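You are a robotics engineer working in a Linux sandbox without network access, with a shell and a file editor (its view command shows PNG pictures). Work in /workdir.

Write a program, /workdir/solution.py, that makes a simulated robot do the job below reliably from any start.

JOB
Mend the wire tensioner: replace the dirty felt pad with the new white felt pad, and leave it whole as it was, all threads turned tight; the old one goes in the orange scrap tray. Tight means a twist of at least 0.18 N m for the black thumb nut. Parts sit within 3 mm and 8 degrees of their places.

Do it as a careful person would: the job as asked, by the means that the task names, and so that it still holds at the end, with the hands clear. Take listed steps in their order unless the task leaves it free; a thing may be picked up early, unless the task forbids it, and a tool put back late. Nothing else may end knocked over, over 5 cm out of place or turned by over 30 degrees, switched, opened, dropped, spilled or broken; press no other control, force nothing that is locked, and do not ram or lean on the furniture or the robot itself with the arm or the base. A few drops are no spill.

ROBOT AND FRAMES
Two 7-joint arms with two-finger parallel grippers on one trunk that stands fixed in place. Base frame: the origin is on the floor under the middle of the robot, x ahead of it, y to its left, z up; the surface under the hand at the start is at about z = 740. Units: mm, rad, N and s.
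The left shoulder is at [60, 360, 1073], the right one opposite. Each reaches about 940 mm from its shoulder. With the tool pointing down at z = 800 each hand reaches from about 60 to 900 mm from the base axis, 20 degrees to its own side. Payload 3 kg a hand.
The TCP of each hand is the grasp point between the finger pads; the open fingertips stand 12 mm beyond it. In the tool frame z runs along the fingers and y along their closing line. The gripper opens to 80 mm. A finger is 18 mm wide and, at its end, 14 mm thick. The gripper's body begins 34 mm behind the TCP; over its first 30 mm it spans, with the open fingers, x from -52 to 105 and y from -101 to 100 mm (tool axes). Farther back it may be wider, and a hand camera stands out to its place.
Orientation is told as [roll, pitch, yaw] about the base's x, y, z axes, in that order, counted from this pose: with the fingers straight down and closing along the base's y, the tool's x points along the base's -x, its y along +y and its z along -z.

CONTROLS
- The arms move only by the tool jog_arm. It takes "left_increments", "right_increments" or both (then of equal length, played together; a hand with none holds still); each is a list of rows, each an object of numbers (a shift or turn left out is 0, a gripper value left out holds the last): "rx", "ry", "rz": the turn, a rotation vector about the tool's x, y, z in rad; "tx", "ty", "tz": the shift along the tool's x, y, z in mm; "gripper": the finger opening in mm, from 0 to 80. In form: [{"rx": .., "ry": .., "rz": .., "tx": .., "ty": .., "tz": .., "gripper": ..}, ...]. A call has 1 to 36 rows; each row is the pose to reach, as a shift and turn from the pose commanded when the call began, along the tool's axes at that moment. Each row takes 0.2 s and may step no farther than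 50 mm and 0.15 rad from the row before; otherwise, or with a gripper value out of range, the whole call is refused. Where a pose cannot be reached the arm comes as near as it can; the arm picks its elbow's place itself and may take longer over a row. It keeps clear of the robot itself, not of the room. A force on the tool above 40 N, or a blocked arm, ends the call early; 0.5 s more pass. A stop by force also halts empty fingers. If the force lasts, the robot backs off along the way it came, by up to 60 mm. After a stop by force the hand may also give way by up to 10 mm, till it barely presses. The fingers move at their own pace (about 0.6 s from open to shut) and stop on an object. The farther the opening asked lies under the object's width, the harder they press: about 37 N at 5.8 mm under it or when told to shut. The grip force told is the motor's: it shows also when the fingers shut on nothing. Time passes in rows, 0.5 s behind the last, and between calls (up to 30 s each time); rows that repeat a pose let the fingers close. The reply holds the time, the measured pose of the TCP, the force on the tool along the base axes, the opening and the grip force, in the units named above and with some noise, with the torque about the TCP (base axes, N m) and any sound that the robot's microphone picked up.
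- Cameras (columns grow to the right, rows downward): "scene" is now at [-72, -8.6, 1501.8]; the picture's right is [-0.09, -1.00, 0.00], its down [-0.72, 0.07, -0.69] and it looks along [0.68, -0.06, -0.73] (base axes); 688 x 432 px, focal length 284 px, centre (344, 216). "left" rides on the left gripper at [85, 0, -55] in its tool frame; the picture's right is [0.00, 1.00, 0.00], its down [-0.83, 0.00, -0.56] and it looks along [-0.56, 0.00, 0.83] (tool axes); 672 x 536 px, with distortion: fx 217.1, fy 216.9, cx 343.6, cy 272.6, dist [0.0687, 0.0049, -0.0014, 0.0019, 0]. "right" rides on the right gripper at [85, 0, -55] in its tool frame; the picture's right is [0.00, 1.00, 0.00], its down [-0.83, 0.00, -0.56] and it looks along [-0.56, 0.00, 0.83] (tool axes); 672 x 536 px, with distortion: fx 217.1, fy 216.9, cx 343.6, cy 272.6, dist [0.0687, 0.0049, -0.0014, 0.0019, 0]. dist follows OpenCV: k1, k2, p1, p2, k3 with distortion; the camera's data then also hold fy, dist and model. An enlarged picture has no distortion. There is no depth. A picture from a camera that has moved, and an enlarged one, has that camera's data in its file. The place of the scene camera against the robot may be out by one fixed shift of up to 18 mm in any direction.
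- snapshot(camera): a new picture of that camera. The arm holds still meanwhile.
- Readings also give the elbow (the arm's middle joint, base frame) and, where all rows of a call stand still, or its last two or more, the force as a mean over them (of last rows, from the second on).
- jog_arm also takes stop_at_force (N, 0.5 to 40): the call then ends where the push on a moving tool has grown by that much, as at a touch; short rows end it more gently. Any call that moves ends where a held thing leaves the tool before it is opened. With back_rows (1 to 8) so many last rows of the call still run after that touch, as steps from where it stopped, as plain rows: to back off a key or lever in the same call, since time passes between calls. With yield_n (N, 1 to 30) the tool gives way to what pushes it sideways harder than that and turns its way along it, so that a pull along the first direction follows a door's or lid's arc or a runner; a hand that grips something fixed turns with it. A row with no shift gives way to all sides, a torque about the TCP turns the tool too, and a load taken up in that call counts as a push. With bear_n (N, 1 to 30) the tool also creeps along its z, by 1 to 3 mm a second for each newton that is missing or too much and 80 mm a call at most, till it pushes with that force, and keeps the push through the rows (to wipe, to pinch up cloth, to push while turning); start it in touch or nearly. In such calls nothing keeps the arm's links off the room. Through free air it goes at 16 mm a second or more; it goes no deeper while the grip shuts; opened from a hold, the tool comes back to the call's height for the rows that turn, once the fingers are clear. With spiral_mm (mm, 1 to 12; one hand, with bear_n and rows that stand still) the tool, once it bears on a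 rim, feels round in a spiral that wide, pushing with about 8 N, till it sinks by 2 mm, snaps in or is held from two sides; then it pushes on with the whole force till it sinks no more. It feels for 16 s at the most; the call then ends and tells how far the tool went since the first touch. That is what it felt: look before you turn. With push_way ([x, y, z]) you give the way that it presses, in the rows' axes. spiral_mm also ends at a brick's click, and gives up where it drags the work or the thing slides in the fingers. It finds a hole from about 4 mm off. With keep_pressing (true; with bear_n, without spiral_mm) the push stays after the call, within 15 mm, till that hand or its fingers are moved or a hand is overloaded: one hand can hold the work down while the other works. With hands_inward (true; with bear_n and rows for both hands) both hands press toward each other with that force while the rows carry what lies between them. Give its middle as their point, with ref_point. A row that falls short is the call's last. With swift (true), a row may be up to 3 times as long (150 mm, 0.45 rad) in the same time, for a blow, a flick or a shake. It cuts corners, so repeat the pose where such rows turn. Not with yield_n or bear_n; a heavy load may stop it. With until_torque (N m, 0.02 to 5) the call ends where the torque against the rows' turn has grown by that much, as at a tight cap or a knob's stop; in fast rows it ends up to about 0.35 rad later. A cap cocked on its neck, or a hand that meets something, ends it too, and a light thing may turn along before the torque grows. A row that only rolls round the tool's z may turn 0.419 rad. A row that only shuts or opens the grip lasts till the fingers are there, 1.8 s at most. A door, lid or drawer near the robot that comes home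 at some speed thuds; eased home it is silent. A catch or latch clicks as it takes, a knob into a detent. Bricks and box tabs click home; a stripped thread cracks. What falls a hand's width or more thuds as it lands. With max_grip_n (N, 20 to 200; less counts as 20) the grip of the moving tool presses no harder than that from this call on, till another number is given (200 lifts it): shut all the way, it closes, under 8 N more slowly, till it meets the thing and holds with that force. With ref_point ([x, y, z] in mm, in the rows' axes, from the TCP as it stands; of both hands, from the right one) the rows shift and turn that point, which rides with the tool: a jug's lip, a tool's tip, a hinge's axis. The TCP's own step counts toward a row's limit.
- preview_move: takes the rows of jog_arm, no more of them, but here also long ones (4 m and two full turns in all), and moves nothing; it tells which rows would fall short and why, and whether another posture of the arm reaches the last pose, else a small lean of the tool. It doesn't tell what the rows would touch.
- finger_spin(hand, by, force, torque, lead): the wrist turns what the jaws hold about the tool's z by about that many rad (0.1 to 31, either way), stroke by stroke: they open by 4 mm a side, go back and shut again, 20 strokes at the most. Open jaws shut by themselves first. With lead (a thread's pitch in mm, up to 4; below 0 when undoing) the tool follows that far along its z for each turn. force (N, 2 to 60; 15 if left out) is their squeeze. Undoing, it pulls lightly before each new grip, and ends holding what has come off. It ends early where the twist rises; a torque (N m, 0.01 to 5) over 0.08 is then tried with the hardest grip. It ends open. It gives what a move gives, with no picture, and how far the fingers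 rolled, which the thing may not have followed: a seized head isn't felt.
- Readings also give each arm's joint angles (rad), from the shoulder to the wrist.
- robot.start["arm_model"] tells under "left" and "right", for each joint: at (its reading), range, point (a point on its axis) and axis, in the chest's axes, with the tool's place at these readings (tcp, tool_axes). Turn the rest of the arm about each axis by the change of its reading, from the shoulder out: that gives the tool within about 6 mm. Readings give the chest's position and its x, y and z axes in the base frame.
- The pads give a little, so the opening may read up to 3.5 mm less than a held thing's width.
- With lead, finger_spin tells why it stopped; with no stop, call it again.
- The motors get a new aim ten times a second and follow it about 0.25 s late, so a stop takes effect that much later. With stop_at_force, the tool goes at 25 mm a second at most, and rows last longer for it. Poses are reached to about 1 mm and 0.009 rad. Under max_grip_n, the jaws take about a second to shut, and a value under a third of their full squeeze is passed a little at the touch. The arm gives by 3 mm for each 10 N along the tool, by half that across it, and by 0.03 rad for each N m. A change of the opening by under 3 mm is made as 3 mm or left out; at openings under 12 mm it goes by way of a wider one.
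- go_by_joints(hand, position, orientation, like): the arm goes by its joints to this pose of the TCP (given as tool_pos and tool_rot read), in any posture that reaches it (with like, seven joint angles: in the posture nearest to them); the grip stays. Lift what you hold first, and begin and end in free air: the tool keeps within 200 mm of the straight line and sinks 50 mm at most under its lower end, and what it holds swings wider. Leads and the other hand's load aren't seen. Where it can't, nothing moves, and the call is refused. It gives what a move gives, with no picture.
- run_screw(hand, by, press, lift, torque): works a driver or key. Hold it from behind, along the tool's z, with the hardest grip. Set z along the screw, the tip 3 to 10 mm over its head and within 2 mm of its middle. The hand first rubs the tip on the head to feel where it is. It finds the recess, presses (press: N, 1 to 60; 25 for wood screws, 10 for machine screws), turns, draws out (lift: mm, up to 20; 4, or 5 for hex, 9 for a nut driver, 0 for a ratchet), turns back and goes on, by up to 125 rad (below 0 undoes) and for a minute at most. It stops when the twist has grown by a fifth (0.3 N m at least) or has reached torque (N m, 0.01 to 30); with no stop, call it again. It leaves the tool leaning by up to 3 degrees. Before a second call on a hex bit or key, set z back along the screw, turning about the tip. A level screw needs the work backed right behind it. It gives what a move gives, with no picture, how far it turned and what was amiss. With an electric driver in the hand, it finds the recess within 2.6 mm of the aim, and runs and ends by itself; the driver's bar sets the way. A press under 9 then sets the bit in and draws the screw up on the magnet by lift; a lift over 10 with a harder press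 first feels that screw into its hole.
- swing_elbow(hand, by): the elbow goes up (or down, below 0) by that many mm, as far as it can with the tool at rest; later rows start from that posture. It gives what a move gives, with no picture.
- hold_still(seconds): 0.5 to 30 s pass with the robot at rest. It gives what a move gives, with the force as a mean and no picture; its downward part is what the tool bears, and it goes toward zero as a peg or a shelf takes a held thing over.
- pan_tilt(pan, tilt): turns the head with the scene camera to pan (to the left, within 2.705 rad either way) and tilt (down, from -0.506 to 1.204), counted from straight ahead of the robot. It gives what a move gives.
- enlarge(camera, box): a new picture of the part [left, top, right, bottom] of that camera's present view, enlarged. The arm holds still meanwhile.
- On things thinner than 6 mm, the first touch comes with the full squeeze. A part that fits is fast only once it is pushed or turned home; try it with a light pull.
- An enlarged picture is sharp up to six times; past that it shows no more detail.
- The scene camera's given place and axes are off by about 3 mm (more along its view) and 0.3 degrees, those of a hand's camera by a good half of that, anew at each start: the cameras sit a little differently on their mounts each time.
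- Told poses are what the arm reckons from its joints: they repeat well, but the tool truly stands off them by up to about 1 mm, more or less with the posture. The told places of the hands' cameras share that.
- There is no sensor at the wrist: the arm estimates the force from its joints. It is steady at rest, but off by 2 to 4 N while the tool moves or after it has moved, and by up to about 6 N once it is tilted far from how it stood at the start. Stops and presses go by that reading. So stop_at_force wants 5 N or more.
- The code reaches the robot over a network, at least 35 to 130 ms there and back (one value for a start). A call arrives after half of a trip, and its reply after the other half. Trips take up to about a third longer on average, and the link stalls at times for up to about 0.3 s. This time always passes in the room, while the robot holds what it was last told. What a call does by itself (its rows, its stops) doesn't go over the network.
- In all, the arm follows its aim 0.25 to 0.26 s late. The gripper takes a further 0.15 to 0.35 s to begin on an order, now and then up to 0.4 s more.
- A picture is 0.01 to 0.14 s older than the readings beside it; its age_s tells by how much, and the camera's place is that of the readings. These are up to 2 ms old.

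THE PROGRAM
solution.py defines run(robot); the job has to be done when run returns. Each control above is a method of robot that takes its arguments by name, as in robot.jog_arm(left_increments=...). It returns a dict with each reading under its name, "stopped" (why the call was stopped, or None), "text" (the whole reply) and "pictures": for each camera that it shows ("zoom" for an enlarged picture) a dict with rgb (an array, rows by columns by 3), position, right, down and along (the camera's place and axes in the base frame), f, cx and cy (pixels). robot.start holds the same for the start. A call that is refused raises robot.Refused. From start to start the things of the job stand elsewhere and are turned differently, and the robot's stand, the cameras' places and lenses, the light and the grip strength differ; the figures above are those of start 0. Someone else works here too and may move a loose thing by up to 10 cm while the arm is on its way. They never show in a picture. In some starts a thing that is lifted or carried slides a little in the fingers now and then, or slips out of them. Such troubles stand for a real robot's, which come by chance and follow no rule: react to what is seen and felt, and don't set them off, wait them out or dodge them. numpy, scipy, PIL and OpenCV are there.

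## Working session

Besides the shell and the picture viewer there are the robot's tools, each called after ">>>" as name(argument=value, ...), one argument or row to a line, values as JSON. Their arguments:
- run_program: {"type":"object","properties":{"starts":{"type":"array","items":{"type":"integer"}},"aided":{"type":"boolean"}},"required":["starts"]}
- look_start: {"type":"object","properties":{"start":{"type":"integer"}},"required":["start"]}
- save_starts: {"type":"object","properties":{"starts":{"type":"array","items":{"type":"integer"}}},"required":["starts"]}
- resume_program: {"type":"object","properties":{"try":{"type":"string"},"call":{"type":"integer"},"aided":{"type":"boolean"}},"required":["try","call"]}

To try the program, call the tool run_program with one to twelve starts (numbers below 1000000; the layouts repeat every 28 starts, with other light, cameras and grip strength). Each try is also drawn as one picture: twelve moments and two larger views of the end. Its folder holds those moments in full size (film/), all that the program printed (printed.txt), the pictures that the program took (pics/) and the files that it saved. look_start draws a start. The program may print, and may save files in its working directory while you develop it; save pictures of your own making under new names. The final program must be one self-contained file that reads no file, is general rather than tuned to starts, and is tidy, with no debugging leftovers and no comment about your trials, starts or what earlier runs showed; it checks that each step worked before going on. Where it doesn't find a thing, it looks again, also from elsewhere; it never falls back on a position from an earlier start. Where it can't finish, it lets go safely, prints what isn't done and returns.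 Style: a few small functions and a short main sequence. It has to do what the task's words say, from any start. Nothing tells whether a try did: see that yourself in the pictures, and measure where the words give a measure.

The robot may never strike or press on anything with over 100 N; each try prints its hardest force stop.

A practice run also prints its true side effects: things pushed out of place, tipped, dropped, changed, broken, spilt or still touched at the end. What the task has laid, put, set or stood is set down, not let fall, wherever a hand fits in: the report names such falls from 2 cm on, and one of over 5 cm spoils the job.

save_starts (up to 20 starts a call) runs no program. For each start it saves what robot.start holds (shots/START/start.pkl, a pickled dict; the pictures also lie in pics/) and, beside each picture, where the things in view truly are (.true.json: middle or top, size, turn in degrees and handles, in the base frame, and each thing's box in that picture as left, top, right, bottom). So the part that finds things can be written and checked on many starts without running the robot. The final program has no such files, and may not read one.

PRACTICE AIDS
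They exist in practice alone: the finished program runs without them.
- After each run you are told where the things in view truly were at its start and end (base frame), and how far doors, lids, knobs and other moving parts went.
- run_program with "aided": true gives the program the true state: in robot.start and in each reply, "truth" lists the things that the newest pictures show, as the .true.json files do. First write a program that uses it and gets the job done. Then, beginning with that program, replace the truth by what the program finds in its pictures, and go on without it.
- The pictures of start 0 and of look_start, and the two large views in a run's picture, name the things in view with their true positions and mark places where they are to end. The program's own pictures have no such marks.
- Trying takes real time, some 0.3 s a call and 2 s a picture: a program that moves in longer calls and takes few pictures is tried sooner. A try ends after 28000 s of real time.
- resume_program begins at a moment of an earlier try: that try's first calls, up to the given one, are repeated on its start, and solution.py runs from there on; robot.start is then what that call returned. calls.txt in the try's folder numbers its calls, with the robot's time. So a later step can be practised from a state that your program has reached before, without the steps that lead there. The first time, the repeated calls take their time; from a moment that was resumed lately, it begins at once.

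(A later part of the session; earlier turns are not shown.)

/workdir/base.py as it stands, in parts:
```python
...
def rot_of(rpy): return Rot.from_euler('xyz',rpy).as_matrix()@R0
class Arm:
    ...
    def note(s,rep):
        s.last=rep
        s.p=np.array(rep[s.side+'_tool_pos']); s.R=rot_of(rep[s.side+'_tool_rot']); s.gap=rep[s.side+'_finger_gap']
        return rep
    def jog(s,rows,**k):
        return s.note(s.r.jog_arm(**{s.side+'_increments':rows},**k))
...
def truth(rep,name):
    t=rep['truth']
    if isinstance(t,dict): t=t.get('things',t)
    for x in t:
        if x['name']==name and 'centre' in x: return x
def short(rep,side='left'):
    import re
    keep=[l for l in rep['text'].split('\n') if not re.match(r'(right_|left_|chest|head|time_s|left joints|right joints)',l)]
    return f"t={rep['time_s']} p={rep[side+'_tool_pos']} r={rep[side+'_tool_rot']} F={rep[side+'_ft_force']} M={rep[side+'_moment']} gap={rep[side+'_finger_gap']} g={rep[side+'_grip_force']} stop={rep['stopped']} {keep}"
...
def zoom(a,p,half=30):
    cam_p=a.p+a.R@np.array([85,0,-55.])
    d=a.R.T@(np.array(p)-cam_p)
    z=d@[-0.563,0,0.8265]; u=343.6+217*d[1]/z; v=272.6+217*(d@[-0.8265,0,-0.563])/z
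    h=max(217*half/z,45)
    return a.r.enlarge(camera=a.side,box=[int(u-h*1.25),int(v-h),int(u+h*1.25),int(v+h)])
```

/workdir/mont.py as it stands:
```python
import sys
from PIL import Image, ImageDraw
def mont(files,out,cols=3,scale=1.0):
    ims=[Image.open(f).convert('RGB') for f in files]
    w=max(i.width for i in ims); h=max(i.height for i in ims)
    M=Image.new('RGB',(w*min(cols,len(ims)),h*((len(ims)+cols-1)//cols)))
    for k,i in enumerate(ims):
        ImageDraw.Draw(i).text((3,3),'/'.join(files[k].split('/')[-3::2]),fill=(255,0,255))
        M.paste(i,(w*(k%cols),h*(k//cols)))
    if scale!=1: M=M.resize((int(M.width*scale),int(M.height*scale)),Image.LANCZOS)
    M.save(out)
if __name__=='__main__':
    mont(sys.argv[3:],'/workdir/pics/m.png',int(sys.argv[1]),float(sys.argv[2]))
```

```bash
cd /workdir; grep -v '^mv.*stop=None' runs/005_start0/printed.txt | cut -c1-190; P=runs/005_start0/pics; python3 mont.py 4 0.7 $(ls $P/*zoom.png | tail -14)
```

```text
mv [520 200 750] t=215.0 p=[520.3, 200.4, 757.1] r=[-0.002, 0.002, 0.003] F=[0.1, 0.4, 0.3] M=[-0.17, -0.01, 0.01] gap=25.1 g=21.9 stop=stopped in row 6 (left hand): the force on the tool ch
grip t=216.2 p=[520.3, 200.4, 757.1] r=[-0.002, 0.002, 0.003] F=[0.0, 0.3, 0.3] M=[-0.16, -0.03, 0.01] gap=45.1 g=0.0 stop=None []
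     T {'name': 'black thumb nut', 'centre': [521.0, 200.0, 747.0], 'size': [26.0, 26.0, 14.0], 'yaw': -33.0, 'tilt': 0, 'foot_top_z': [740.0, 754.0]}
grip t=222.7 p=[603.0, 98.9, 805.0] r=[-0.002, 0.0, 0.002] F=[-0.2, -0.7, -0.8] M=[-0.04, -0.03, 0.08] gap=19.4 g=21.7 stop=None []
     T {'name': 'red spring bush', 'centre': [603.0, 98.0, 834.0], 'size': [20.0, 20.0, 14.0], 'yaw': -40.0, 'tilt': 0, 'foot_top_z': [827.0, 841.0]}
mv [520 260 745] t=230.0 p=[520.7, 260.9, 753.0] r=[-0.002, 0.002, -0.002] F=[0.8, -0.8, -0.1] M=[0.08, 0.19, 0.05] gap=19.4 g=21.8 stop=stopped in row 6 (left hand): the force on the tool c
grip t=231.3 p=[520.7, 260.8, 753.0] r=[-0.003, 0.002, -0.002] F=[0.7, -0.7, 0.0] M=[0.07, 0.2, 0.05] gap=55.4 g=0.0 stop=None []
     T {'name': 'red spring bush', 'centre': [520.0, 261.0, 747.0], 'size': [20.0, 20.0, 14.0], 'yaw': -40.0, 'tilt': 0, 'foot_top_z': [740.0, 754.0]}
grip t=237.6 p=[603.5, 98.3, 796.2] r=[-0.002, 0.002, 0.002] F=[-1.2, -1.9, 0.3] M=[0.43, -0.2, -0.14] gap=33.4 g=21.5 stop=None []
     T {'name': 'brass pressure disc', 'centre': [603.0, 98.0, 823.0], 'size': [34.0, 34.0, 9.0], 'yaw': -41.0, 'tilt': 0, 'foot_top_z': [818.0, 827.0]}
mv [520 320 745] t=244.8 p=[520.9, 319.6, 753.0] r=[0.003, -0.001, -0.002] F=[0.0, 1.2, -0.5] M=[-0.1, -0.06, 0.02] gap=33.4 g=21.9 stop=stopped in row 6 (left hand): the force on the tool c
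grip t=245.8 p=[520.9, 319.6, 753.1] r=[0.003, -0.001, -0.002] F=[0.1, 1.3, -0.1] M=[-0.1, -0.07, 0.0] gap=55.4 g=0.0 stop=None []
     T {'name': 'brass pressure disc', 'centre': [520.0, 319.0, 744.0], 'size': [34.0, 34.0, 9.0], 'yaw': -41.0, 'tilt': 0, 'foot_top_z': [740.0, 749.0]}
grip t=255.3 p=[603.1, 98.2, 786.1] r=[0.007, 0.0, 0.002] F=[0.1, 0.1, 0.8] M=[-0.01, 0.06, -0.02] gap=31.9 g=18.3 stop=None []
     T {'name': 'dirty felt pad', 'centre': [603.0, 98.0, 829.0], 'size': [38.0, 38.0, 9.0], 'yaw': -40.0, 'tilt': 0, 'foot_top_z': [824.0, 834.0]}
mv [ 646 -287  750] t=264.7 p=[646.2, -287.5, 756.0] r=[0.005, 0.0, 0.005] F=[-0.2, 0.4, 1.6] M=[-0.04, -0.01, 0.07] gap=31.2 g=16.7 stop=stopped in row 7 (right hand): the force on the tool
grip t=265.6 p=[646.2, -287.5, 756.1] r=[0.005, 0.0, 0.005] F=[0.0, 0.8, 1.2] M=[-0.03, -0.01, 0.08] gap=50.2 g=0.1 stop=None []
     T {'name': 'dirty felt pad', 'centre': [646.0, -290.0, 748.0], 'size': [38.0, 38.0, 9.0], 'yaw': -40.0, 'tilt': 0, 'foot_top_z': [744.0, 753.0]}
```

View /workdir/pics/m.png

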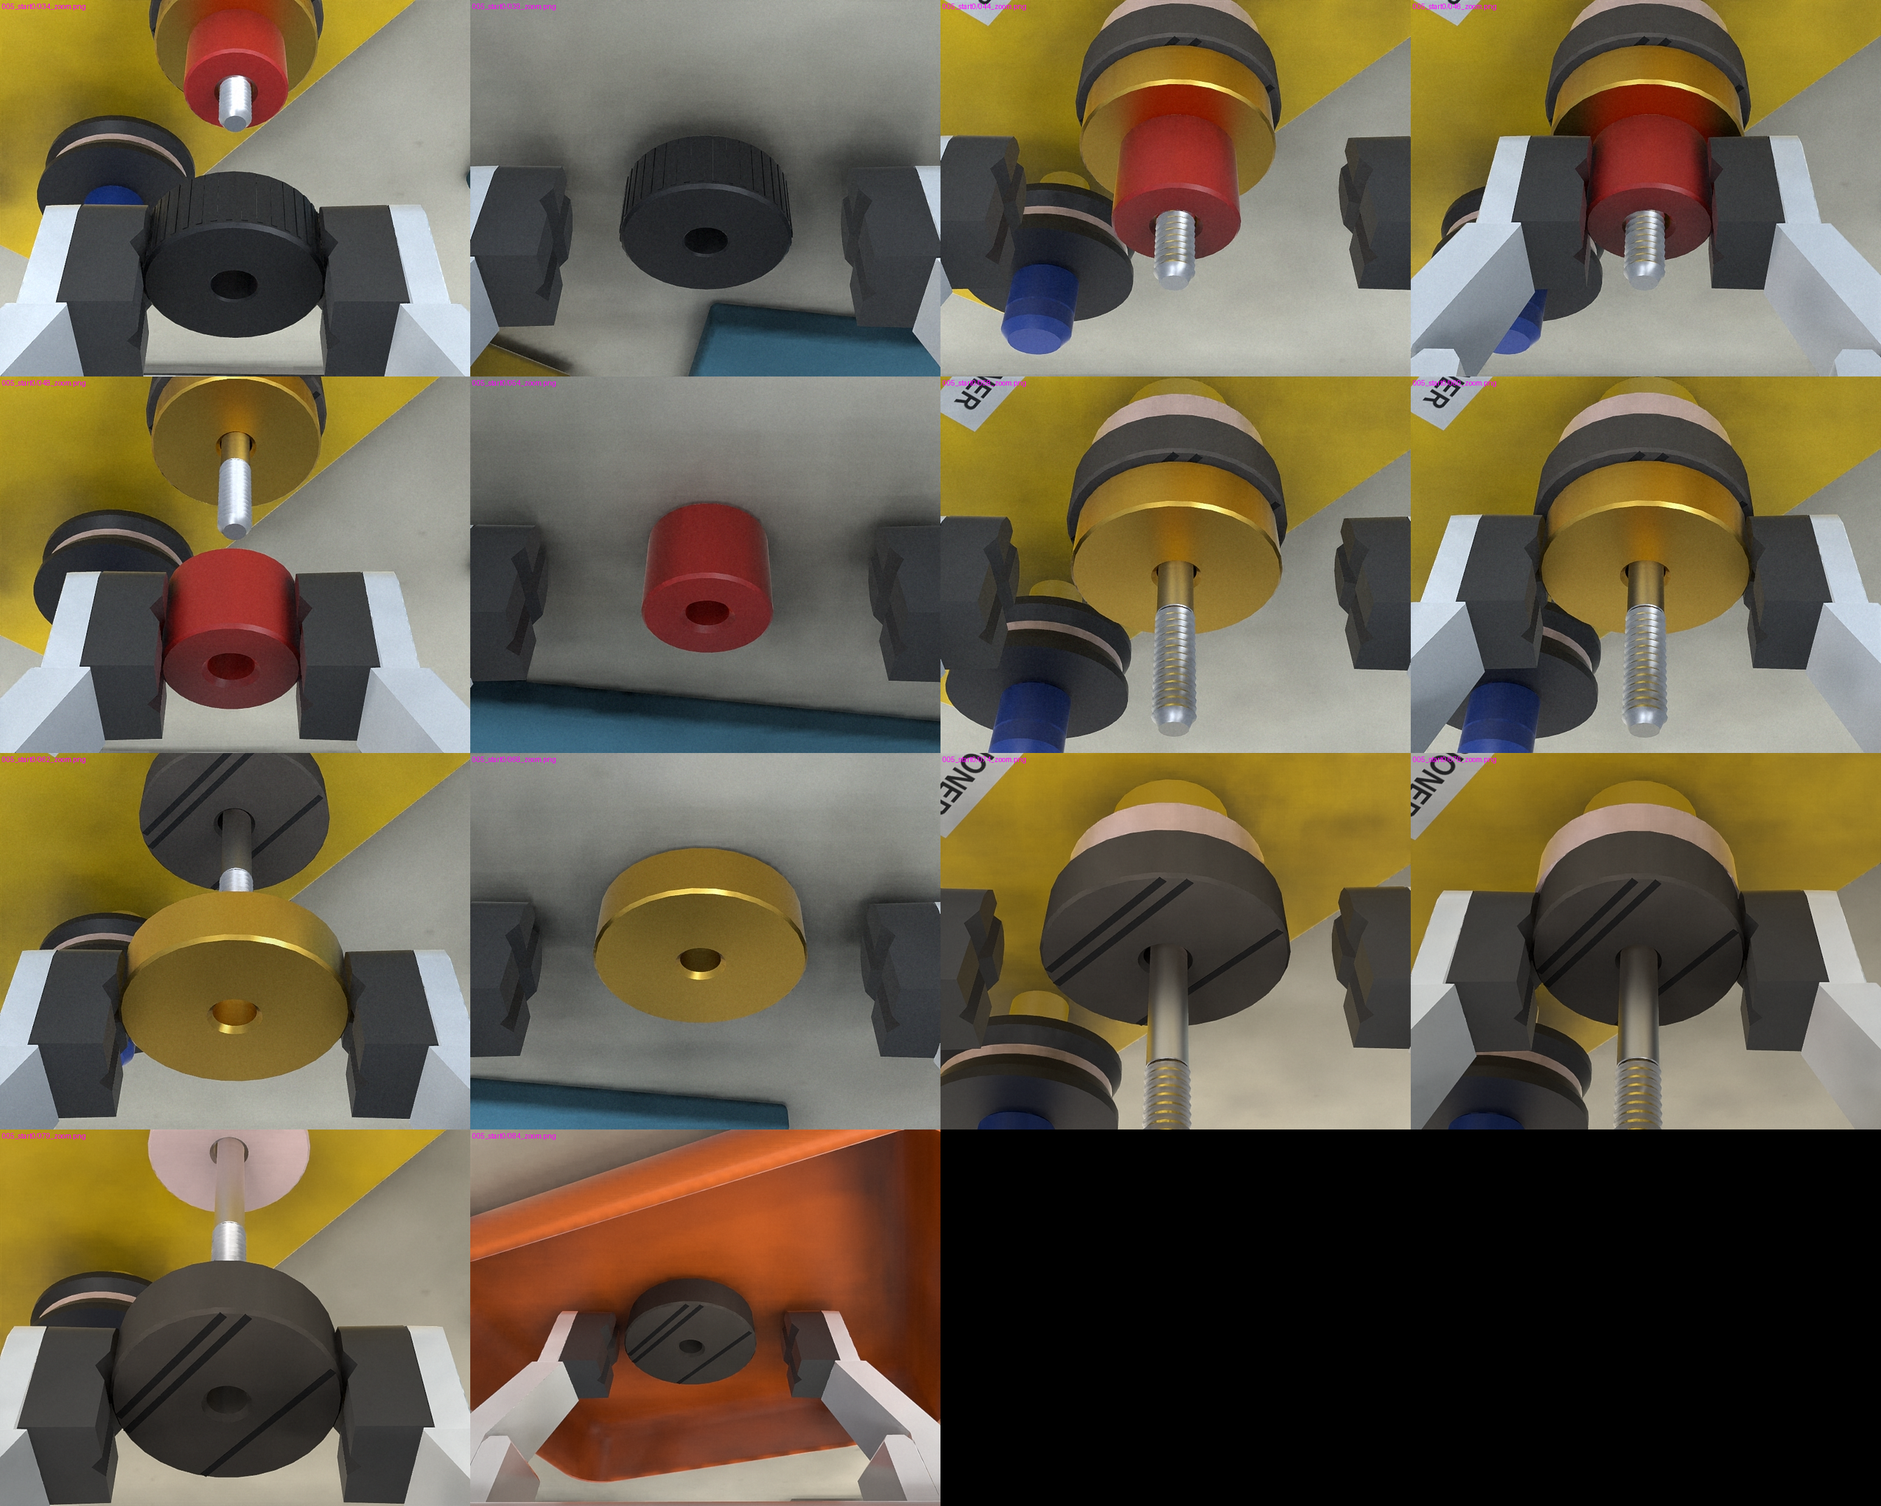

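```bash
cd /workdir; tail -3 runs/005_start0/calls.txt; cat > exp4.py <<'E'
def mv(a,p,R=None,grip=None,step=40,**k):
    rows=a.rows(p,R,grip,step); rep=a.jog(rows+[rows[-1]],**k); print('mv',np.round(p,1),short(rep,a.side)[:200]); return rep
def grip(a,g,**k):
    rep=a.jog([{'gripper':g}],**k); print('grip',short(rep,a.side)); return rep
def tr(r,*names):
    for n in names: print('     T',truth(r,n))
def run(robot):
    a=Arm(robot,'left'); R=rot_of([0,0,0])
    post=np.array([603,98.])
    for name,s,z0,zb,g,off in [('white felt pad',[641,258],746,774,34,[1,0.7]),('brass pressure disc',[520,319],740,783,0,[-1,1]),('red spring bush',[520,261],740,792,0,[1.5,0]),('black thumb nut',[521,200],740,806,0,[0.5,0.5])]:
        mv(a,np.r_[s,850],R,grip=55); mv(a,np.r_[s,z0+14],R)
        grip(a,g,max_grip_n=25)
        mv(a,np.r_[s,850],R)
        mv(a,np.r_[post+off,850],R); mv(a,np.r_[post+off,815+14+3],R)
        r=zoom(a,np.r_[post,818]); tr(r,name)
        mv(a,np.r_[post+off,zb+14-3],R,step=2,stop_at_force=6)
        r=zoom(a,np.r_[post,a.p[2]-10]); tr(r,name)
        if 'nut' in name: break
        grip(a,55); r=zoom(a,np.r_[post,a.p[2]-10]); tr(r,name)
        mv(a,np.r_[post,850],R)
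    for i in range(5):
        rep=a.note(robot.finger_spin(hand='left',by=20,force=25,lead=1.0,torque=0.25)); print(short(rep))
        r=zoom(a,np.r_[post,815]); tr(r,name)
        if rep['stopped']: break
    mv(a,a.p+[0,0,50])
E
cat base.py exp4.py > solution.py
```

```text
72 265.6 s jog_arm
73 265.7 s enlarge
74 267.4 s jog_arm
```

>>> resume_program(
  try="005_start0",
  call=74,
  aided=true,
)

```text
start 0: the program ran to its end; ended at 499 s after 52 calls; force stops 0; side effects: none; picture: runs/006_start0/film.png
truly, at the start (base frame, mm): tensioner plate middle [633.0, 72.0, 777.0], turned -41.0 degrees; pink wear disc middle [603.0, 98.0, 770.0], turned -41.0 degrees; white felt pad middle [641.0, 258.0, 750.0], turned -100.0 degrees; brass pressure disc middle [603.0, 98.0, 787.0], turned -41.0 degrees; red spring bush middle [603.0, 98.0, 799.0], turned -41.0 degrees; large wire pulley middle [665.0, 66.0, 774.0], turned -41.0 degrees; small wire pulley middle [676.0, 11.0, 774.0], turned -41.0 degrees; black thumb nut middle [603.0, 98.0, 813.0], turned -41.0 degrees; blue axle cap middle [665.0, 66.0, 788.0], turned -41.0 degrees; blue axle cap middle [676.0, 11.0, 788.0], turned -41.0 degrees; dirty felt pad middle [603.0, 98.0, 778.0], turned -41.0 degrees; orange scrap tray top [646.0, -287.0, 744.0], turned -71.0 degrees; spares board middle [641.0, 258.0, 743.0], turned -100.0 degrees; orange scrap tray middle [646.0, -287.0, 751.0], turned -71.0 degrees; tensioner leaflet middle [910.0, -26.0, 873.0], turned -91.0 degrees; blue work t-shirt middle [919.0, -391.0, 786.0], its own corners (two of the hem, then the upper outer ends) [[1017.0, -434.0, 742.0], [985.0, -416.0, 741.0], [1016.0, -351.0, 770.0], [1015.0,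 -366.0, 744.0]], the middle of its top edge [860.0, -369.0, 818.0], 12% lying open
truly, at the end (base frame, mm): tensioner plate middle [633.0, 72.0, 777.0], turned -41.0 degrees; pink wear disc middle [602.0, 98.0, 770.0], turned -41.0 degrees; white felt pad middle [602.0, 98.0, 778.0], turned -95.0 degrees; brass pressure disc middle [602.0, 98.0, 787.0], turned -41.0 degrees; red spring bush middle [602.0, 98.0, 799.0], turned -38.0 degrees; large wire pulley middle [664.0, 66.0, 774.0], turned -41.0 degrees; small wire pulley middle [676.0, 11.0, 774.0], turned -41.0 degrees; black thumb nut middle [602.0, 98.0, 813.0], turned 54.0 degrees; blue axle cap middle [664.0, 66.0, 788.0], turned -41.0 degrees; blue axle cap middle [676.0, 11.0, 788.0], turned -41.0 degrees; dirty felt pad middle [646.0, -290.0, 748.0], turned -40.0 degrees; orange scrap tray top [647.0, -290.0, 744.0], turned -71.0 degrees; orange scrap tray middle [647.0, -290.0, 751.0], turned -71.0 degrees; spares board middle [641.0, 258.0, 743.0], turned -100.0 degrees; tensioner leaflet middle [910.0, -26.0, 873.0], turned -91.0 degrees; blue work t-shirt middle [919.0, -391.0, 786.0], its own corners (two of the hem, then the upper outer ends) [[1017.0, -434.0, 742.0], [985.0, -416.0, 741.0], [1016.0, -351.0, 770.0], [1015.0, -366.0, 744.0]], the middle of its top edge [860.0, -369.0, 818.0], 12% lying open
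2] F=[-1.2, 0.1, -0.1] M=[-0.04, -0.27, 0.07] gap=55.4 g=0.0 stop=None []
mv [521 200 754] t=310.7 p=[520.1, 200.3, 753.7] r=[0.011, 0.004, 0.0] F=[1.2, 0.2, -0.7] M=[0.15, 0.15, 0.11] gap=55.4 g=0.0 stop=None []
grip t=312.7 p=[520.0, 200.4, 753.7] r=[0.009, 0.004, 0.0] F=[1.3, 0.2, -0.5] M=[0.16, 0.17, 0.09] gap=25.1 g=22.1 stop=None []
mv [521 200 850] t=314.0 p=[521.4, 200.3, 849.7] r=[-0.002, -0.002, 0.0] F=[-0.2, -0.7, -1.2] M=[-0.08, -0.1, 0.13] gap=25.1 g=21.9 stop=None []
mv [603.5  98.5 850. ] t=315.6 p=[603.8, 98.6, 850.0] r=[-0.002, -0.002, 0.0] F=[0.9, -0.1, -1.4] M=[0.06, 0.28, 0.01] gap=25.1 g=21.4 stop=None []
mv [603.5  98.5 832. ] t=316.5 p=[603.5, 98.2, 832.4] r=[0.0, 0.004, 0.0] F=[0.1, 0.6, 0.3] M=[-0.15, -0.08, -0.12] gap=25.1 g=22.2 stop=None []
     T {'name': 'black thumb nut', 'centre': [604.0, 98.0, 826.0], 'size': [26.0, 26.0, 14.0], 'yaw': -33.0, 'tilt': 0, 'foot_top_z': [819.0, 833.0]}
mv [603.5  98.5 817. ] t=318.3 p=[603.6, 98.4, 828.2] r=[0.0, 0.002, 0.0] F=[-0.1, 1.3, 0.5] M=[-0.28, 0.04, 0.07] gap=25.1 g=21.4 stop=stopped in row 6 (left hand): the force on the tool changed by as much as was asked; th
     T {'name': 'black thumb nut', 'centre': [604.0, 99.0, 821.0], 'size': [26.0, 26.0, 14.0], 'yaw': -33.0, 'tilt': 0, 'foot_top_z': [814.0, 829.0]}
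t=384.8 p=[602.1, 97.8, 825.0] r=[-0.011, 0.0, 1.986] F=[-0.2, 0.2, -0.5] M=[0.03, -0.06, 0.07] gap=38.9 g=0.1 stop=None ['fingers rolled: 20.001', 'strokes: 7']
     T {'name': 'black thumb nut', 'centre': [602.0, 98.0, 816.0], 'size': [26.0, 26.0, 14.0], 'yaw': -98.0, 'tilt': 0, 'foot_top_z': [809.0, 823.0]}
t=448.7 p=[601.9, 97.8, 823.6] r=[-0.01, 0.014, 1.974] F=[-0.2, -1.1, -0.2] M=[-0.01, -0.08, 0.04] gap=38.9 g=0.0 stop=None ['fingers rolled: 15.708', 'strokes: 6']
     T {'name': 'black thumb nut', 'centre': [602.0, 98.0, 814.0], 'size': [26.0, 26.0, 14.0], 'yaw': 81.0, 'tilt': 0, 'foot_top_z': [807.0, 821.0]}
t=497.8 p=[602.0, 98.3, 823.4] r=[0.012, 0.009, -2.058] F=[-0.4, -2.0, 0.5] M=[0.24, -0.09, 0.18] gap=39.2 g=0.1 stop=the twist at the wrist rose to the torque asked for ['fingers rolled: 6.72', 'strokes: 5', 'stopped: the twist at the wrist rose to the torque asked for']
     T {'name': 'black thumb nut', 'centre': [602.0, 98.0, 813.0], 'size': [26.0, 26.0, 14.0], 'yaw': 54.0, 'tilt': 0, 'foot_top_z': [806.0, 820.0]}
mv [602.   98.3 873.4] t=499.0 p=[601.9, 98.5, 873.4] r=[0.012, 0.009, -2.058] F=[0.2, -1.5, -0.9] M=[0.15, 0.09, -0.08] gap=39.2 g=0.0 stop=None []
```

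```bash
cd /workdir; grep -v '^mv.* 850.*stop=None' runs/006_start0/printed.txt | cut -c1-170 | head -30; P=runs/006_start0/pics; python3 mont.py 5 0.55 $(ls $P/*zoom.png | tail -14)
```

```text
mv [641 258 760] t=270.5 p=[642.0, 258.9, 760.4] r=[-0.002, 0.0, -0.002] F=[-0.1, 0.0, -1.5] M=[-0.03, -0.11, 0.12] gap=55.4 g=0.1 stop=None []
grip t=272.6 p=[642.0, 258.5, 760.9] r=[0.004, -0.002, -0.002] F=[-0.2, 0.5, -0.6] M=[-0.02, -0.06, -0.04] gap=30.6 g=23.8 stop=stopped in row 1 (left hand): the held thi
mv [604.   98.7 832. ] t=276.6 p=[604.1, 99.1, 832.5] r=[-0.005, -0.001, 0.0] F=[0.9, -0.6, 0.4] M=[0.23, -0.03, -0.01] gap=35.0 g=3.3 stop=None []
     T {'name': 'white felt pad', 'centre': [604.0, 99.0, 821.0], 'size': [38.0, 38.0, 9.0], 'yaw': -101.0, 'tilt': 1, 'foot_top_z': [817.0, 826.0]}
mv [604.   98.7 785. ] t=278.2 p=[603.7, 98.7, 828.9] r=[0.0, 0.004, 0.002] F=[1.4, -0.1, 0.6] M=[0.01, 0.11, 0.15] gap=35.0 g=4.0 stop=stopped in row 5 (left hand): the 
     T {'name': 'white felt pad', 'centre': [603.0, 99.0, 818.0], 'size': [38.0, 38.0, 9.0], 'yaw': -100.0, 'tilt': 4, 'foot_top_z': [812.0, 824.0]}
grip t=279.4 p=[604.0, 99.7, 828.7] r=[0.0, 0.004, 0.002] F=[1.1, -0.2, 0.6] M=[0.07, 0.05, 0.07] gap=55.0 g=0.1 stop=None []
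     T {'name': 'white felt pad', 'centre': [603.0, 98.0, 778.0], 'size': [38.0, 38.0, 9.0], 'yaw': -95.0, 'tilt': 0, 'foot_top_z': [774.0, 783.0]}
mv [520 319 754] t=283.7 p=[520.2, 318.5, 754.4] r=[0.004, 0.002, -0.002] F=[1.4, -1.0, -0.8] M=[0.09, 0.17, 0.02] gap=55.0 g=0.0 stop=None []
grip t=285.5 p=[520.1, 318.5, 754.4] r=[0.004, 0.002, -0.002] F=[1.3, -1.0, -0.9] M=[0.11, 0.19, 0.03] gap=33.4 g=22.0 stop=None []
mv [602.  99. 832.] t=289.7 p=[601.9, 99.0, 831.7] r=[0.002, -0.005, 0.003] F=[-1.1, 0.2, -2.1] M=[-0.05, -0.09, 0.08] gap=33.4 g=21.6 stop=None []
     T {'name': 'brass pressure disc', 'centre': [602.0, 99.0, 822.0], 'size': [34.0, 34.0, 9.0], 'yaw': -41.0, 'tilt': 0, 'foot_top_z': [817.0, 827.0]}
mv [602.  99. 794.] t=292.4 p=[602.2, 98.6, 814.9] r=[0.002, -0.003, 0.003] F=[1.2, -1.6, -1.8] M=[0.16, 0.06, 0.07] gap=33.4 g=22.0 stop=stopped in row 11 (left hand): t
     T {'name': 'brass pressure disc', 'centre': [602.0, 99.0, 805.0], 'size': [34.0, 34.0, 9.0], 'yaw': -41.0, 'tilt': 0, 'foot_top_z': [801.0, 810.0]}
grip t=293.6 p=[602.2, 99.8, 815.1] r=[0.0, -0.003, 0.003] F=[0.5, -1.0, -0.6] M=[0.26, 0.07, 0.07] gap=55.4 g=0.0 stop=None []
     T {'name': 'brass pressure disc', 'centre': [603.0, 98.0, 787.0], 'size': [34.0, 34.0, 9.0], 'yaw': -41.0, 'tilt': 0, 'foot_top_z': [783.0, 792.0]}
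mv [520 261 754] t=297.7 p=[520.7, 260.7, 754.2] r=[-0.003, -0.001, -0.002] F=[0.5, -0.8, 0.2] M=[0.14, -0.03, 0.06] gap=55.4 g=0.0 stop=None []
grip t=300.1 p=[520.6, 260.6, 753.2] r=[0.004, -0.003, -0.002] F=[-0.3, -0.4, -0.2] M=[0.16, -0.06, 0.06] gap=19.4 g=21.5 stop=None []
mv [604.5  98.  832. ] t=304.1 p=[604.8, 98.3, 832.0] r=[0.0, 0.0, 0.0] F=[-0.8, 0.0, -1.3] M=[0.07, 0.09, 0.08] gap=19.4 g=21.8 stop=None []
     T {'name': 'red spring bush', 'centre': [604.0, 98.0, 826.0], 'size': [20.0, 20.0, 14.0], 'yaw': -40.0, 'tilt': 0, 'foot_top_z': [818.0, 833.0]}
mv [604.5  98.  803. ] t=305.6 p=[604.4, 98.4, 826.9] r=[0.0, 0.0, 0.0] F=[0.2, 0.6, -0.6] M=[0.07, 0.15, 0.06] gap=19.4 g=21.6 stop=stopped in row 4 (left hand): the for
     T {'name': 'red spring bush', 'centre': [604.0, 98.0, 821.0], 'size': [20.0, 20.0, 14.0], 'yaw': -40.0, 'tilt': 0, 'foot_top_z': [814.0, 828.0]}
grip t=306.8 p=[604.5, 98.3, 826.9] r=[0.0, 0.0, 0.0] F=[0.4, 0.7, -0.6] M=[0.07, 0.16, 0.08] gap=55.4 g=0.0 stop=None []
     T {'name': 'red spring bush', 'centre': [602.0, 98.0, 799.0], 'size': [20.0, 20.0, 14.0], 'yaw': -38.0, 'tilt': 0, 'foot_top_z': [792.0, 806.0]}
mv [521 200 754] t=310.7 p=[520.1, 200.3, 753.7] r=[0.011, 0.004, 0.0] F=[1.2, 0.2, -0.7] M=[0.15, 0.15, 0.11] gap=55.4 g=0.0 stop=None []
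grip t=312.7 p=[520.0, 200.4, 753.7] r=[0.009, 0.004, 0.0] F=[1.3, 0.2, -0.5] M=[0.16, 0.17, 0.09] gap=25.1 g=22.1 stop=None []
mv [603.5  98.5 832. ] t=316.5 p=[603.5, 98.2, 832.4] r=[0.0, 0.004, 0.0] F=[0.1, 0.6, 0.3] M=[-0.15, -0.08, -0.12] gap=25.1 g=22.2 stop=None []
     T {'name': 'black thumb nut', 'centre': [604.0, 98.0, 826.0], 'size': [26.0, 26.0, 14.0], 'yaw': -33.0, 'tilt': 0, 'foot_top_z': [819.0, 833.0]}
mv [603.5  98.5 817. ] t=318.3 p=[603.6, 98.4, 828.2] r=[0.0, 0.002, 0.0] F=[-0.1, 1.3, 0.5] M=[-0.28, 0.04, 0.07] gap=25.1 g=21.4 stop=stopped in row 6 (left hand): the 
     T {'name': 'black thumb nut', 'centre': [604.0, 99.0, 821.0], 'size': [26.0, 26.0, 14.0], 'yaw': -33.0, 'tilt': 0, 'foot_top_z': [814.0, 829.0]}
```

View /workdir/pics/m.png

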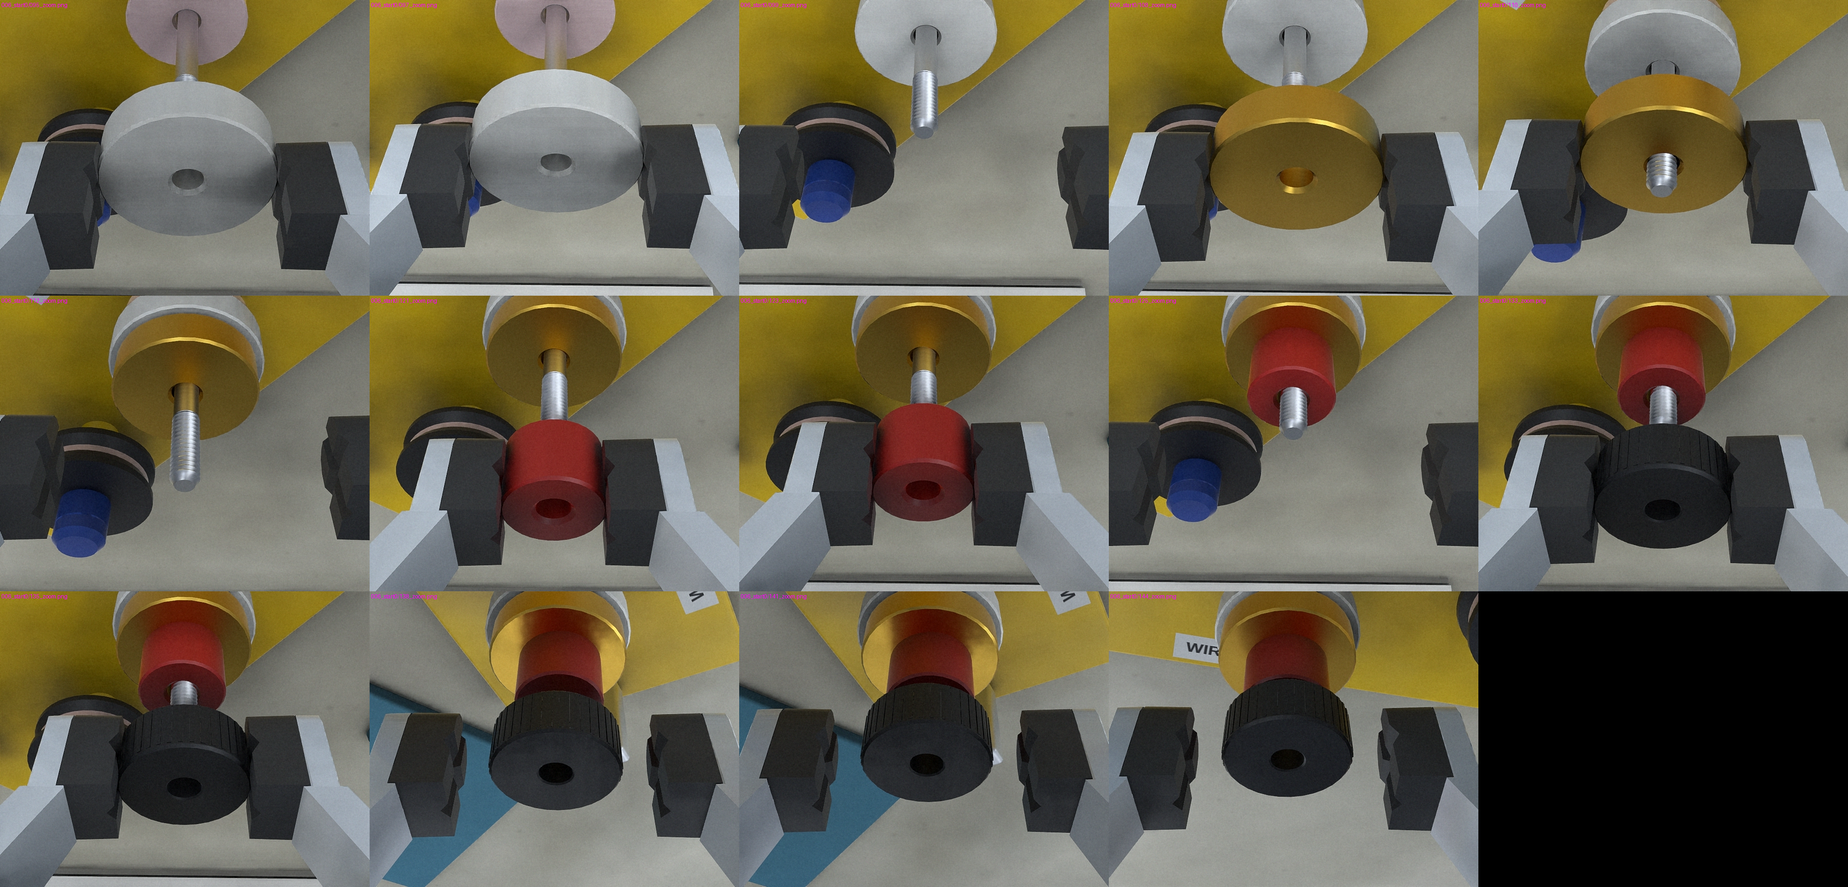

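```bash
cd /workdir; grep -m1 'held thi' runs/006_start0/printed.txt | cut -c100-600; cat > exp5.py <<'E'
def mv(a,p,R=None,grip=None,step=40,q=False,**k):
    rows=a.rows(p,R,grip,step); rep=a.jog(rows+[rows[-1]],**k)
    if not q: print('mv',np.round(p,1),short(rep,a.side)[:170])
    return rep
def grip(a,g,**k):
    rep=a.jog([{'gripper':g}],**k); print('grip',short(rep,a.side)); return rep
def tr(r,*names):
    for n in names:
        t=truth(r,n); print('     T',t and (t['centre'],t['tilt'],t['yaw']))
def run(robot):
    a=Arm(robot,'left'); R=rot_of([0,0,0])
    post=np.array([603,98.])
    for name,s,z0,zb,g in [('white felt pad',[641,258],746,774,0),('brass pressure disc',[520,319],740,783,0),('red spring bush',[520,261],740,792,0)]:
        print('=====',name)
        mv(a,np.r_[s,850],R,grip=55,q=1); mv(a,np.r_[s,z0+14],R)
        grip(a,g,max_grip_n=20 if 'felt' in name else 30)
        mv(a,np.r_[s,850],R,q=1)
        for meth,off in [('plain',[0,0]),('plain',[0.7,-0.7]),('spiral',[0,0]),('spiral',[1.8,0]),('spiral',[-1,2.5]),('yield',[1.5,0]),('yield',[0,-1.5])]:
            print('--',meth,off)
            mv(a,np.r_[post+off,850],R,q=1); mv(a,np.r_[post+off,815+14+2],R)
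            if meth=='plain':
                mv(a,np.r_[post+off,zb+14-3],R,step=3,stop_at_force=8)
            elif meth=='spiral':
                print(short(a.jog([{}]*3,bear_n=8,spiral_mm=3)))
            else:
                print(short(a.jog([{}]*30,bear_n=8,yield_n=3)))
            r=zoom(a,np.r_[post,a.p[2]-10]); tr(r,name,'tensioner plate')
            if off==[0,-1.5]: break
            mv(a,np.r_[a.p[:2],840],R,step=5)
        grip(a,55)
        mv(a,np.r_[post,850],R,q=1)
E
cat base.py exp5.py > solution.py
```

```text
 -0.04] gap=30.6 g=23.8 stop=stopped in row 1 (left hand): the held thing left the tool; the commanded pose is now the measured one ['stopped in row 1 (left hand): the held thing left the tool; the commanded pose is now the measured one']
```

>>> resume_program(
  try="005_start0",
  call=74,
  aided=true,
)

```text
start 0: the program ran to its end; ended at 494 s after 120 calls; force stops 0; side effects: none; picture: runs/007_start0/film.png
truly, at the start (base frame, mm): tensioner plate middle [633.0, 72.0, 777.0], turned -41.0 degrees; pink wear disc middle [603.0, 98.0, 770.0], turned -41.0 degrees; white felt pad middle [641.0, 258.0, 750.0], turned -100.0 degrees; brass pressure disc middle [603.0, 98.0, 787.0], turned -41.0 degrees; red spring bush middle [603.0, 98.0, 799.0], turned -41.0 degrees; large wire pulley middle [665.0, 66.0, 774.0], turned -41.0 degrees; small wire pulley middle [676.0, 11.0, 774.0], turned -41.0 degrees; black thumb nut middle [603.0, 98.0, 813.0], turned -41.0 degrees; blue axle cap middle [665.0, 66.0, 788.0], turned -41.0 degrees; blue axle cap middle [676.0, 11.0, 788.0], turned -41.0 degrees; dirty felt pad middle [603.0, 98.0, 778.0], turned -41.0 degrees; orange scrap tray top [646.0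, -287.0, 744.0], turned -71.0 degrees; spares board middle [641.0, 258.0, 743.0], turned -100.0 degrees; orange scrap tray middle [646.0, -287.0, 751.0], turned -71.0 degrees; tensioner leaflet middle [910.0, -26.0, 873.0], turned -91.0 degrees; blue work t-shirt middle [919.0, -391.0, 786.0], its own corners (two of the hem, then the upper outer ends) [[1017.0, -434.0, 742.0], [985.0, -416.0, 741.0], [1016.0, -351.0, 770.0], [1015.0, -366.0, 744.0]], the middle of its top edge [860.0, -369.0, 818.0], 12% lying open
truly, at the end (base frame, mm): tensioner plate middle [633.0, 72.0, 777.0], turned -41.0 degrees; pink wear disc middle [603.0, 98.0, 770.0], turned -36.0 degrees; white felt pad middle [603.0, 98.0, 778.0], turned -96.0 degrees; brass pressure disc middle [603.0, 98.0, 787.0], turned -31.0 degrees; red spring bush middle [603.0, 98.0, 799.0], turned -37.0 degrees; large wire pulley middle [665.0, 66.0, 774.0], turned -41.0 degrees; small wire pulley middle [676.0, 11.0, 774.0], turned -41.0 degrees; black thumb nut middle [521.0, 200.0, 747.0], turned -33.0 degrees; blue axle cap middle [665.0, 66.0, 788.0], turned -41.0 degrees; blue axle cap middle [676.0, 11.0, 788.0], turned -41.0 degrees; dirty felt pad middle [646.0, -290.0, 748.0], turned -40.0 degrees; orange scrap tray top [647.0, -290.0, 744.0], turned -71.0 degrees; spares board middle [641.0, 258.0, 743.0], turned -100.0 degrees; orange scrap tray middle [647.0, -290.0, 751.0], turned -71.0 degrees; tensioner leaflet middle [910.0, -26.0, 873.0], turned -91.0 degrees; blue work t-shirt middle [919.0, -391.0, 786.0], its own corners (two of the hem, then the upper outer ends) [[1017.0, -434.0, 742.0], [985.0, -416.0, 741.0], [1016.0, -351.0, 770.0], [1015.0, -366.0, 744.0]], the middle of its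 top edge [860.0, -369.0, 818.0], 12% lying open
, -0.007, 0.002] F=[0.2, -1.3, 0.3] M=[0.25, 0.08, 0.03] gap=19.1 g=28.8 stop=stopped in row 3 (left hand): it sank and bears again, or is held from two sides; the commanded pose is now the measured one ['the left tool went since the first touch: [-1.4, 0.8, -22.2]', 'stopped in row 3 (left hand): it sank and bears again, or is held from two sides; the commanded pose is now the measured one']
     T ([603.0, 99.0, 799.0], 0, -39.0)
     T ([633.0, 72.0, 777.0], 0, -41.0)
mv [603.   98.8 840. ] t=463.8 p=[602.7, 98.4, 840.2] r=[0.003, 0.002, 0.0] F=[-1.5, -0.6, -1.0] M=[0.06, -0.2, 0.0] gap=19.1 g=28.9 stop=None []
-- spiral [-1, 2.5]
mv [602.  100.5 831. ] t=465.7 p=[602.8, 100.4, 831.7] r=[-0.005, -0.005, 0.0] F=[0.6, -1.3, -0.4] M=[0.1, 0.03, -0.05] gap=19.1 g=28.3 stop=None []
t=469.2 p=[602.9, 98.6, 805.0] r=[-0.003, -0.003, 0.002] F=[0.0, -2.3, 0.0] M=[0.44, 0.19, 0.11] gap=19.1 g=28.6 stop=stopped in row 3 (left hand): it sank and bears again, or is held from two sides; the commanded pose is now the measured one ['the left tool went since the first touch: [-0.1, -0.3, -21.0]', 'stopped in row 3 (left hand): it sank and bears again, or is held from two sides; the commanded pose is now the measured one']
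     T ([603.0, 99.0, 799.0], 1, -39.0)
     T ([633.0, 72.0, 777.0], 0, -41.0)
mv [602.9  98.6 840. ] t=471.4 p=[603.0, 99.2, 839.7] r=[-0.003, -0.003, 0.002] F=[0.1, 0.0, -1.6] M=[0.05, 0.11, -0.19] gap=19.1 g=29.3 stop=None []
-- yield [1.5, 0]
mv [604.5  98.  831. ] t=473.3 p=[604.3, 97.9, 831.4] r=[-0.004, -0.002, -0.007] F=[-0.1, -0.5, -1.4] M=[-0.03, 0.06, 0.16] gap=19.1 g=29.2 stop=None []
t=479.9 p=[603.2, 98.4, 804.6] r=[0.021, -0.017, -0.031] F=[-0.3, -0.2, 7.3] M=[-0.01, 0.12, -0.08] gap=19.4 g=29.2 stop=None []
     T ([603.0, 98.0, 799.0], 1, -41.0)
     T ([633.0, 72.0, 777.0], 0, -41.0)
mv [603.2  98.4 840. ] t=482.3 p=[602.3, 98.3, 835.7] r=[0.009, -0.003, -0.005] F=[-0.3, -1.5, -1.4] M=[0.26, 0.04, -0.18] gap=19.4 g=29.4 stop=None []
-- yield [0, -1.5]
mv [603.   96.5 831. ] t=484.2 p=[602.5, 97.0, 830.8] r=[0.002, -0.002, -0.002] F=[-1.3, -1.8, 0.0] M=[0.22, -0.13, -0.02] gap=19.4 g=28.5 stop=None []
t=490.7 p=[603.4, 98.4, 803.7] r=[-0.028, 0.021, 0.005] F=[-0.1, -0.5, 7.1] M=[0.11, -0.12, 0.0] gap=19.1 g=29.4 stop=None []
     T ([603.0, 98.0, 798.0], 2, -37.0)
     T ([633.0, 72.0, 777.0], 0, -41.0)
grip t=492.8 p=[603.3, 98.1, 804.4] r=[-0.026, 0.021, 0.005] F=[-0.2, -0.9, -0.8] M=[0.13, -0.05, -0.04] gap=55.2 g=0.1 stop=None []
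```

```bash
cd /workdir; grep -v '^mv.* 840' runs/007_start0/printed.txt | grep -v '633.0, 72.0, 777.0], 0, -41' | sed -E 's/stop=stopped in row ([0-9]+) \(left hand\): (.{25})[^[]*/STOP \1 \2/; s/M=\[[^]]*\]//; s/, .stopped in row.*//; s/the left tool went since the first touch//; s/mv \[[^]]*\]//' | cut -c1-150 | head -66
```

```text
===== white felt pad
 t=270.5 p=[641.5, 258.5, 760.6] r=[-0.002, 0.0, -0.003] F=[-0.4, 0.3, -1.1]  gap=55.4 g=0.1 stop=None []
grip t=272.7 p=[641.7, 258.7, 760.9] r=[0.002, -0.002, 0.005] F=[0.0, 0.2, -1.0]  gap=31.9 g=18.0 stop=None []
-- plain [0, 0]
 t=276.7 p=[603.5, 97.6, 831.3] r=[0.0, 0.0, -0.002] F=[0.7, -1.1, 0.9]  gap=31.0 g=17.5 stop=None []
 t=280.8 p=[603.7, 98.3, 788.8] r=[0.0, 0.0, 0.008] F=[0.4, -0.4, -0.4]  gap=31.0 g=17.8 stop=stopped in row 17 (left hand): the force on the tool ch
     T ([603.0, 98.0, 779.0], 0, -100.0)
-- plain [0.7, -0.7]
 t=286.0 p=[603.8, 97.4, 831.2] r=[0.0, 0.0, 0.0] F=[0.3, -0.2, -0.5]  gap=31.0 g=17.5 stop=None []
 t=287.2 p=[604.1, 97.8, 828.6] r=[0.0, 0.0, 0.0] F=[-0.2, -0.8, -1.4]  gap=31.0 g=17.9 STOP 4 the force on the tool cha
     T ([604.0, 98.0, 818.0], 0, -101.0)
-- spiral [0, 0]
 t=290.6 p=[602.7, 98.2, 831.4] r=[0.0, 0.0, 0.0] F=[0.2, 0.1, 0.5]  gap=30.8 g=17.9 stop=None []
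t=298.3 p=[602.7, 98.4, 788.9] r=[-0.003, -0.012, 0.002] F=[1.5, -1.9, 0.1]  gap=30.8 g=18.7 STOP 3 it sank and bears again, [': [-0.7, 0.1, 0.1]'
     T ([602.0, 98.0, 779.0], 1, -101.0)
-- spiral [1.8, 0]
 t=303.2 p=[604.9, 98.5, 830.9] r=[0.002, -0.003, -0.007] F=[1.3, -0.6, -0.8]  gap=30.8 g=18.3 stop=None []
t=310.1 p=[603.1, 98.2, 788.9] r=[-0.002, 0.002, -0.007] F=[-1.4, -1.1, 0.6]  gap=30.8 g=17.9 STOP 3 it sank and bears again, [': [-1.6, -0.1, -40.1]'
     T ([603.0, 98.0, 779.0], 0, -101.0)
-- spiral [-1, 2.5]
 t=315.1 p=[602.0, 100.4, 831.3] r=[0.005, -0.002, -0.007] F=[-0.3, -1.4, -0.7]  gap=30.8 g=17.8 stop=None []
t=323.4 p=[603.0, 98.3, 788.7] r=[0.002, -0.001, -0.004] F=[0.8, -0.4, -1.7]  gap=30.8 g=18.8 STOP 3 it sank and bears again, [': [0.9, -2.1, -40.9]'
     T ([603.0, 98.0, 779.0], 0, -101.0)
-- yield [1.5, 0]
 t=328.3 p=[603.9, 98.4, 830.7] r=[-0.007, 0.0, -0.003] F=[-0.6, -0.4, 0.6]  gap=30.8 g=18.5 stop=None []
t=334.9 p=[603.8, 98.6, 788.7] r=[-0.009, 0.003, 0.003] F=[-1.0, 0.8, 8.2]  gap=30.8 g=18.0 stop=None []
     T ([603.0, 98.0, 779.0], 1, -101.0)
-- yield [0, -1.5]
 t=339.8 p=[602.7, 97.1, 830.6] r=[-0.002, 0.0, -0.005] F=[-0.1, -1.0, 0.2]  gap=30.8 g=18.4 stop=None []
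t=346.3 p=[603.4, 98.2, 788.9] r=[0.017, -0.016, -0.014] F=[-0.2, 0.7, 7.9]  gap=30.6 g=18.1 stop=None []
     T ([603.0, 98.0, 779.0], 1, -102.0)
grip t=347.9 p=[603.2, 98.3, 788.9] r=[0.017, -0.016, -0.014] F=[0.5, -1.0, -0.5]  gap=54.6 g=0.0 stop=None []
===== brass pressure disc
 t=352.4 p=[519.5, 318.8, 754.4] r=[0.002, 0.005, 0.0] F=[-0.1, -1.4, -2.4]  gap=54.6 g=0.1 stop=None []
grip t=353.9 p=[519.4, 318.9, 754.4] r=[0.002, 0.005, 0.0] F=[0.1, -1.4, -2.2]  gap=33.2 g=28.5 stop=None []
-- plain [0, 0]
 t=358.2 p=[602.8, 98.3, 831.3] r=[0.0, -0.002, -0.002] F=[0.0, -1.4, -1.3]  gap=33.2 g=27.9 stop=None []
 t=359.6 p=[602.6, 97.9, 827.3] r=[0.0, -0.002, -0.002] F=[0.3, -1.6, -1.4]  gap=33.2 g=28.2 stop=stopped in row 4 (left hand): the force on the tool 
     T ([603.0, 98.0, 818.0], 4, -41.0)
-- plain [0.7, -0.7]
 t=362.9 p=[603.6, 97.3, 830.9] r=[0.0, 0.004, 0.005] F=[0.3, -2.2, -1.1]  gap=33.2 g=27.5 stop=None []
 t=364.2 p=[603.7, 97.5, 827.7] r=[0.0, 0.003, -0.004] F=[0.3, -1.3, -1.9]  gap=33.2 g=28.3 stop=stopped in row 4 (left hand): the force on the tool 
     T ([604.0, 97.0, 818.0], 9, -41.0)
-- spiral [0, 0]
 t=367.5 p=[602.3, 98.0, 830.5] r=[0.002, 0.002, -0.005] F=[-1.2, 1.1, -0.6]  gap=33.2 g=28.6 stop=None []
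t=381.6 p=[601.5, 99.0, 795.7] r=[-0.003, 0.002, -0.021] F=[0.5, -2.0, -0.3]  gap=33.0 g=27.2 STOP 3 it sank and bears again, [': [-0.9, 0.9, -0.8]'
     T ([602.0, 99.0, 787.0], 0, -36.0)
-- spiral [1.8, 0]
 t=386.1 p=[604.5, 98.4, 831.3] r=[0.003, -0.002, -0.002] F=[0.3, 0.6, -1.1]  gap=33.0 g=27.4 stop=None []
t=391.4 p=[602.1, 98.6, 795.3] r=[0.0, 0.0, -0.002] F=[0.2, -0.3, 1.8]  gap=33.0 g=27.1 STOP 3 it sank and bears again, [': [-2.8, 0.5, -32.2]'
     T ([603.0, 99.0, 787.0], 0, -35.0)
-- spiral [-1, 2.5]
 t=395.9 p=[601.5, 101.2, 830.4] r=[0.0, 0.0, 0.007] F=[0.4, -1.0, -0.2]  gap=33.0 g=26.6 stop=None []
t=401.4 p=[602.4, 98.2, 794.8] r=[0.0, -0.005, 0.007] F=[-0.2, -1.1, 0.0]  gap=33.0 g=27.6 STOP 3 it sank and bears again, [': [0.1, -2.6, -32.4]'
     T ([603.0, 98.0, 787.0], 0, -34.0)
-- yield [1.5, 0]
 t=406.1 p=[604.9, 98.1, 830.9] r=[0.0, 0.002, 0.0] F=[-0.8, -0.8, -0.6]  gap=33.0 g=27.2 stop=None []
t=412.7 p=[605.7, 97.6, 826.7] r=[-0.002, -0.003, 0.0] F=[-1.6, 0.7, 6.7]  gap=33.0 g=26.7 stop=None []
     T ([607.0, 98.0, 819.0], 2, -34.0)
-- yield [0, -1.5]
 t=416.0 p=[603.1, 96.7, 831.3] r=[0.009, 0.007, 0.0] F=[1.1, -1.2, -0.4]  gap=33.0 g=26.9 stop=None []
t=422.5 p=[602.3, 97.6, 794.8] r=[0.065, -0.003, 0.051] F=[-0.7, 0.1, 7.4]  gap=33.0 g=27.2 stop=None []
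     T ([603.0, 98.0, 787.0], 4, -31.0)
grip t=424.6 p=[602.1, 97.5, 795.2] r=[0.063, -0.003, 0.051] F=[0.6, 0.3, -0.4]  gap=55.0 g=0.1 stop=None []
===== red spring bush
 t=428.8 p=[519.3, 261.4, 753.3] r=[-0.002, 0.0, -0.002] F=[1.6, -0.5, 0.8]  gap=55.0 g=0.1 stop=None []
```

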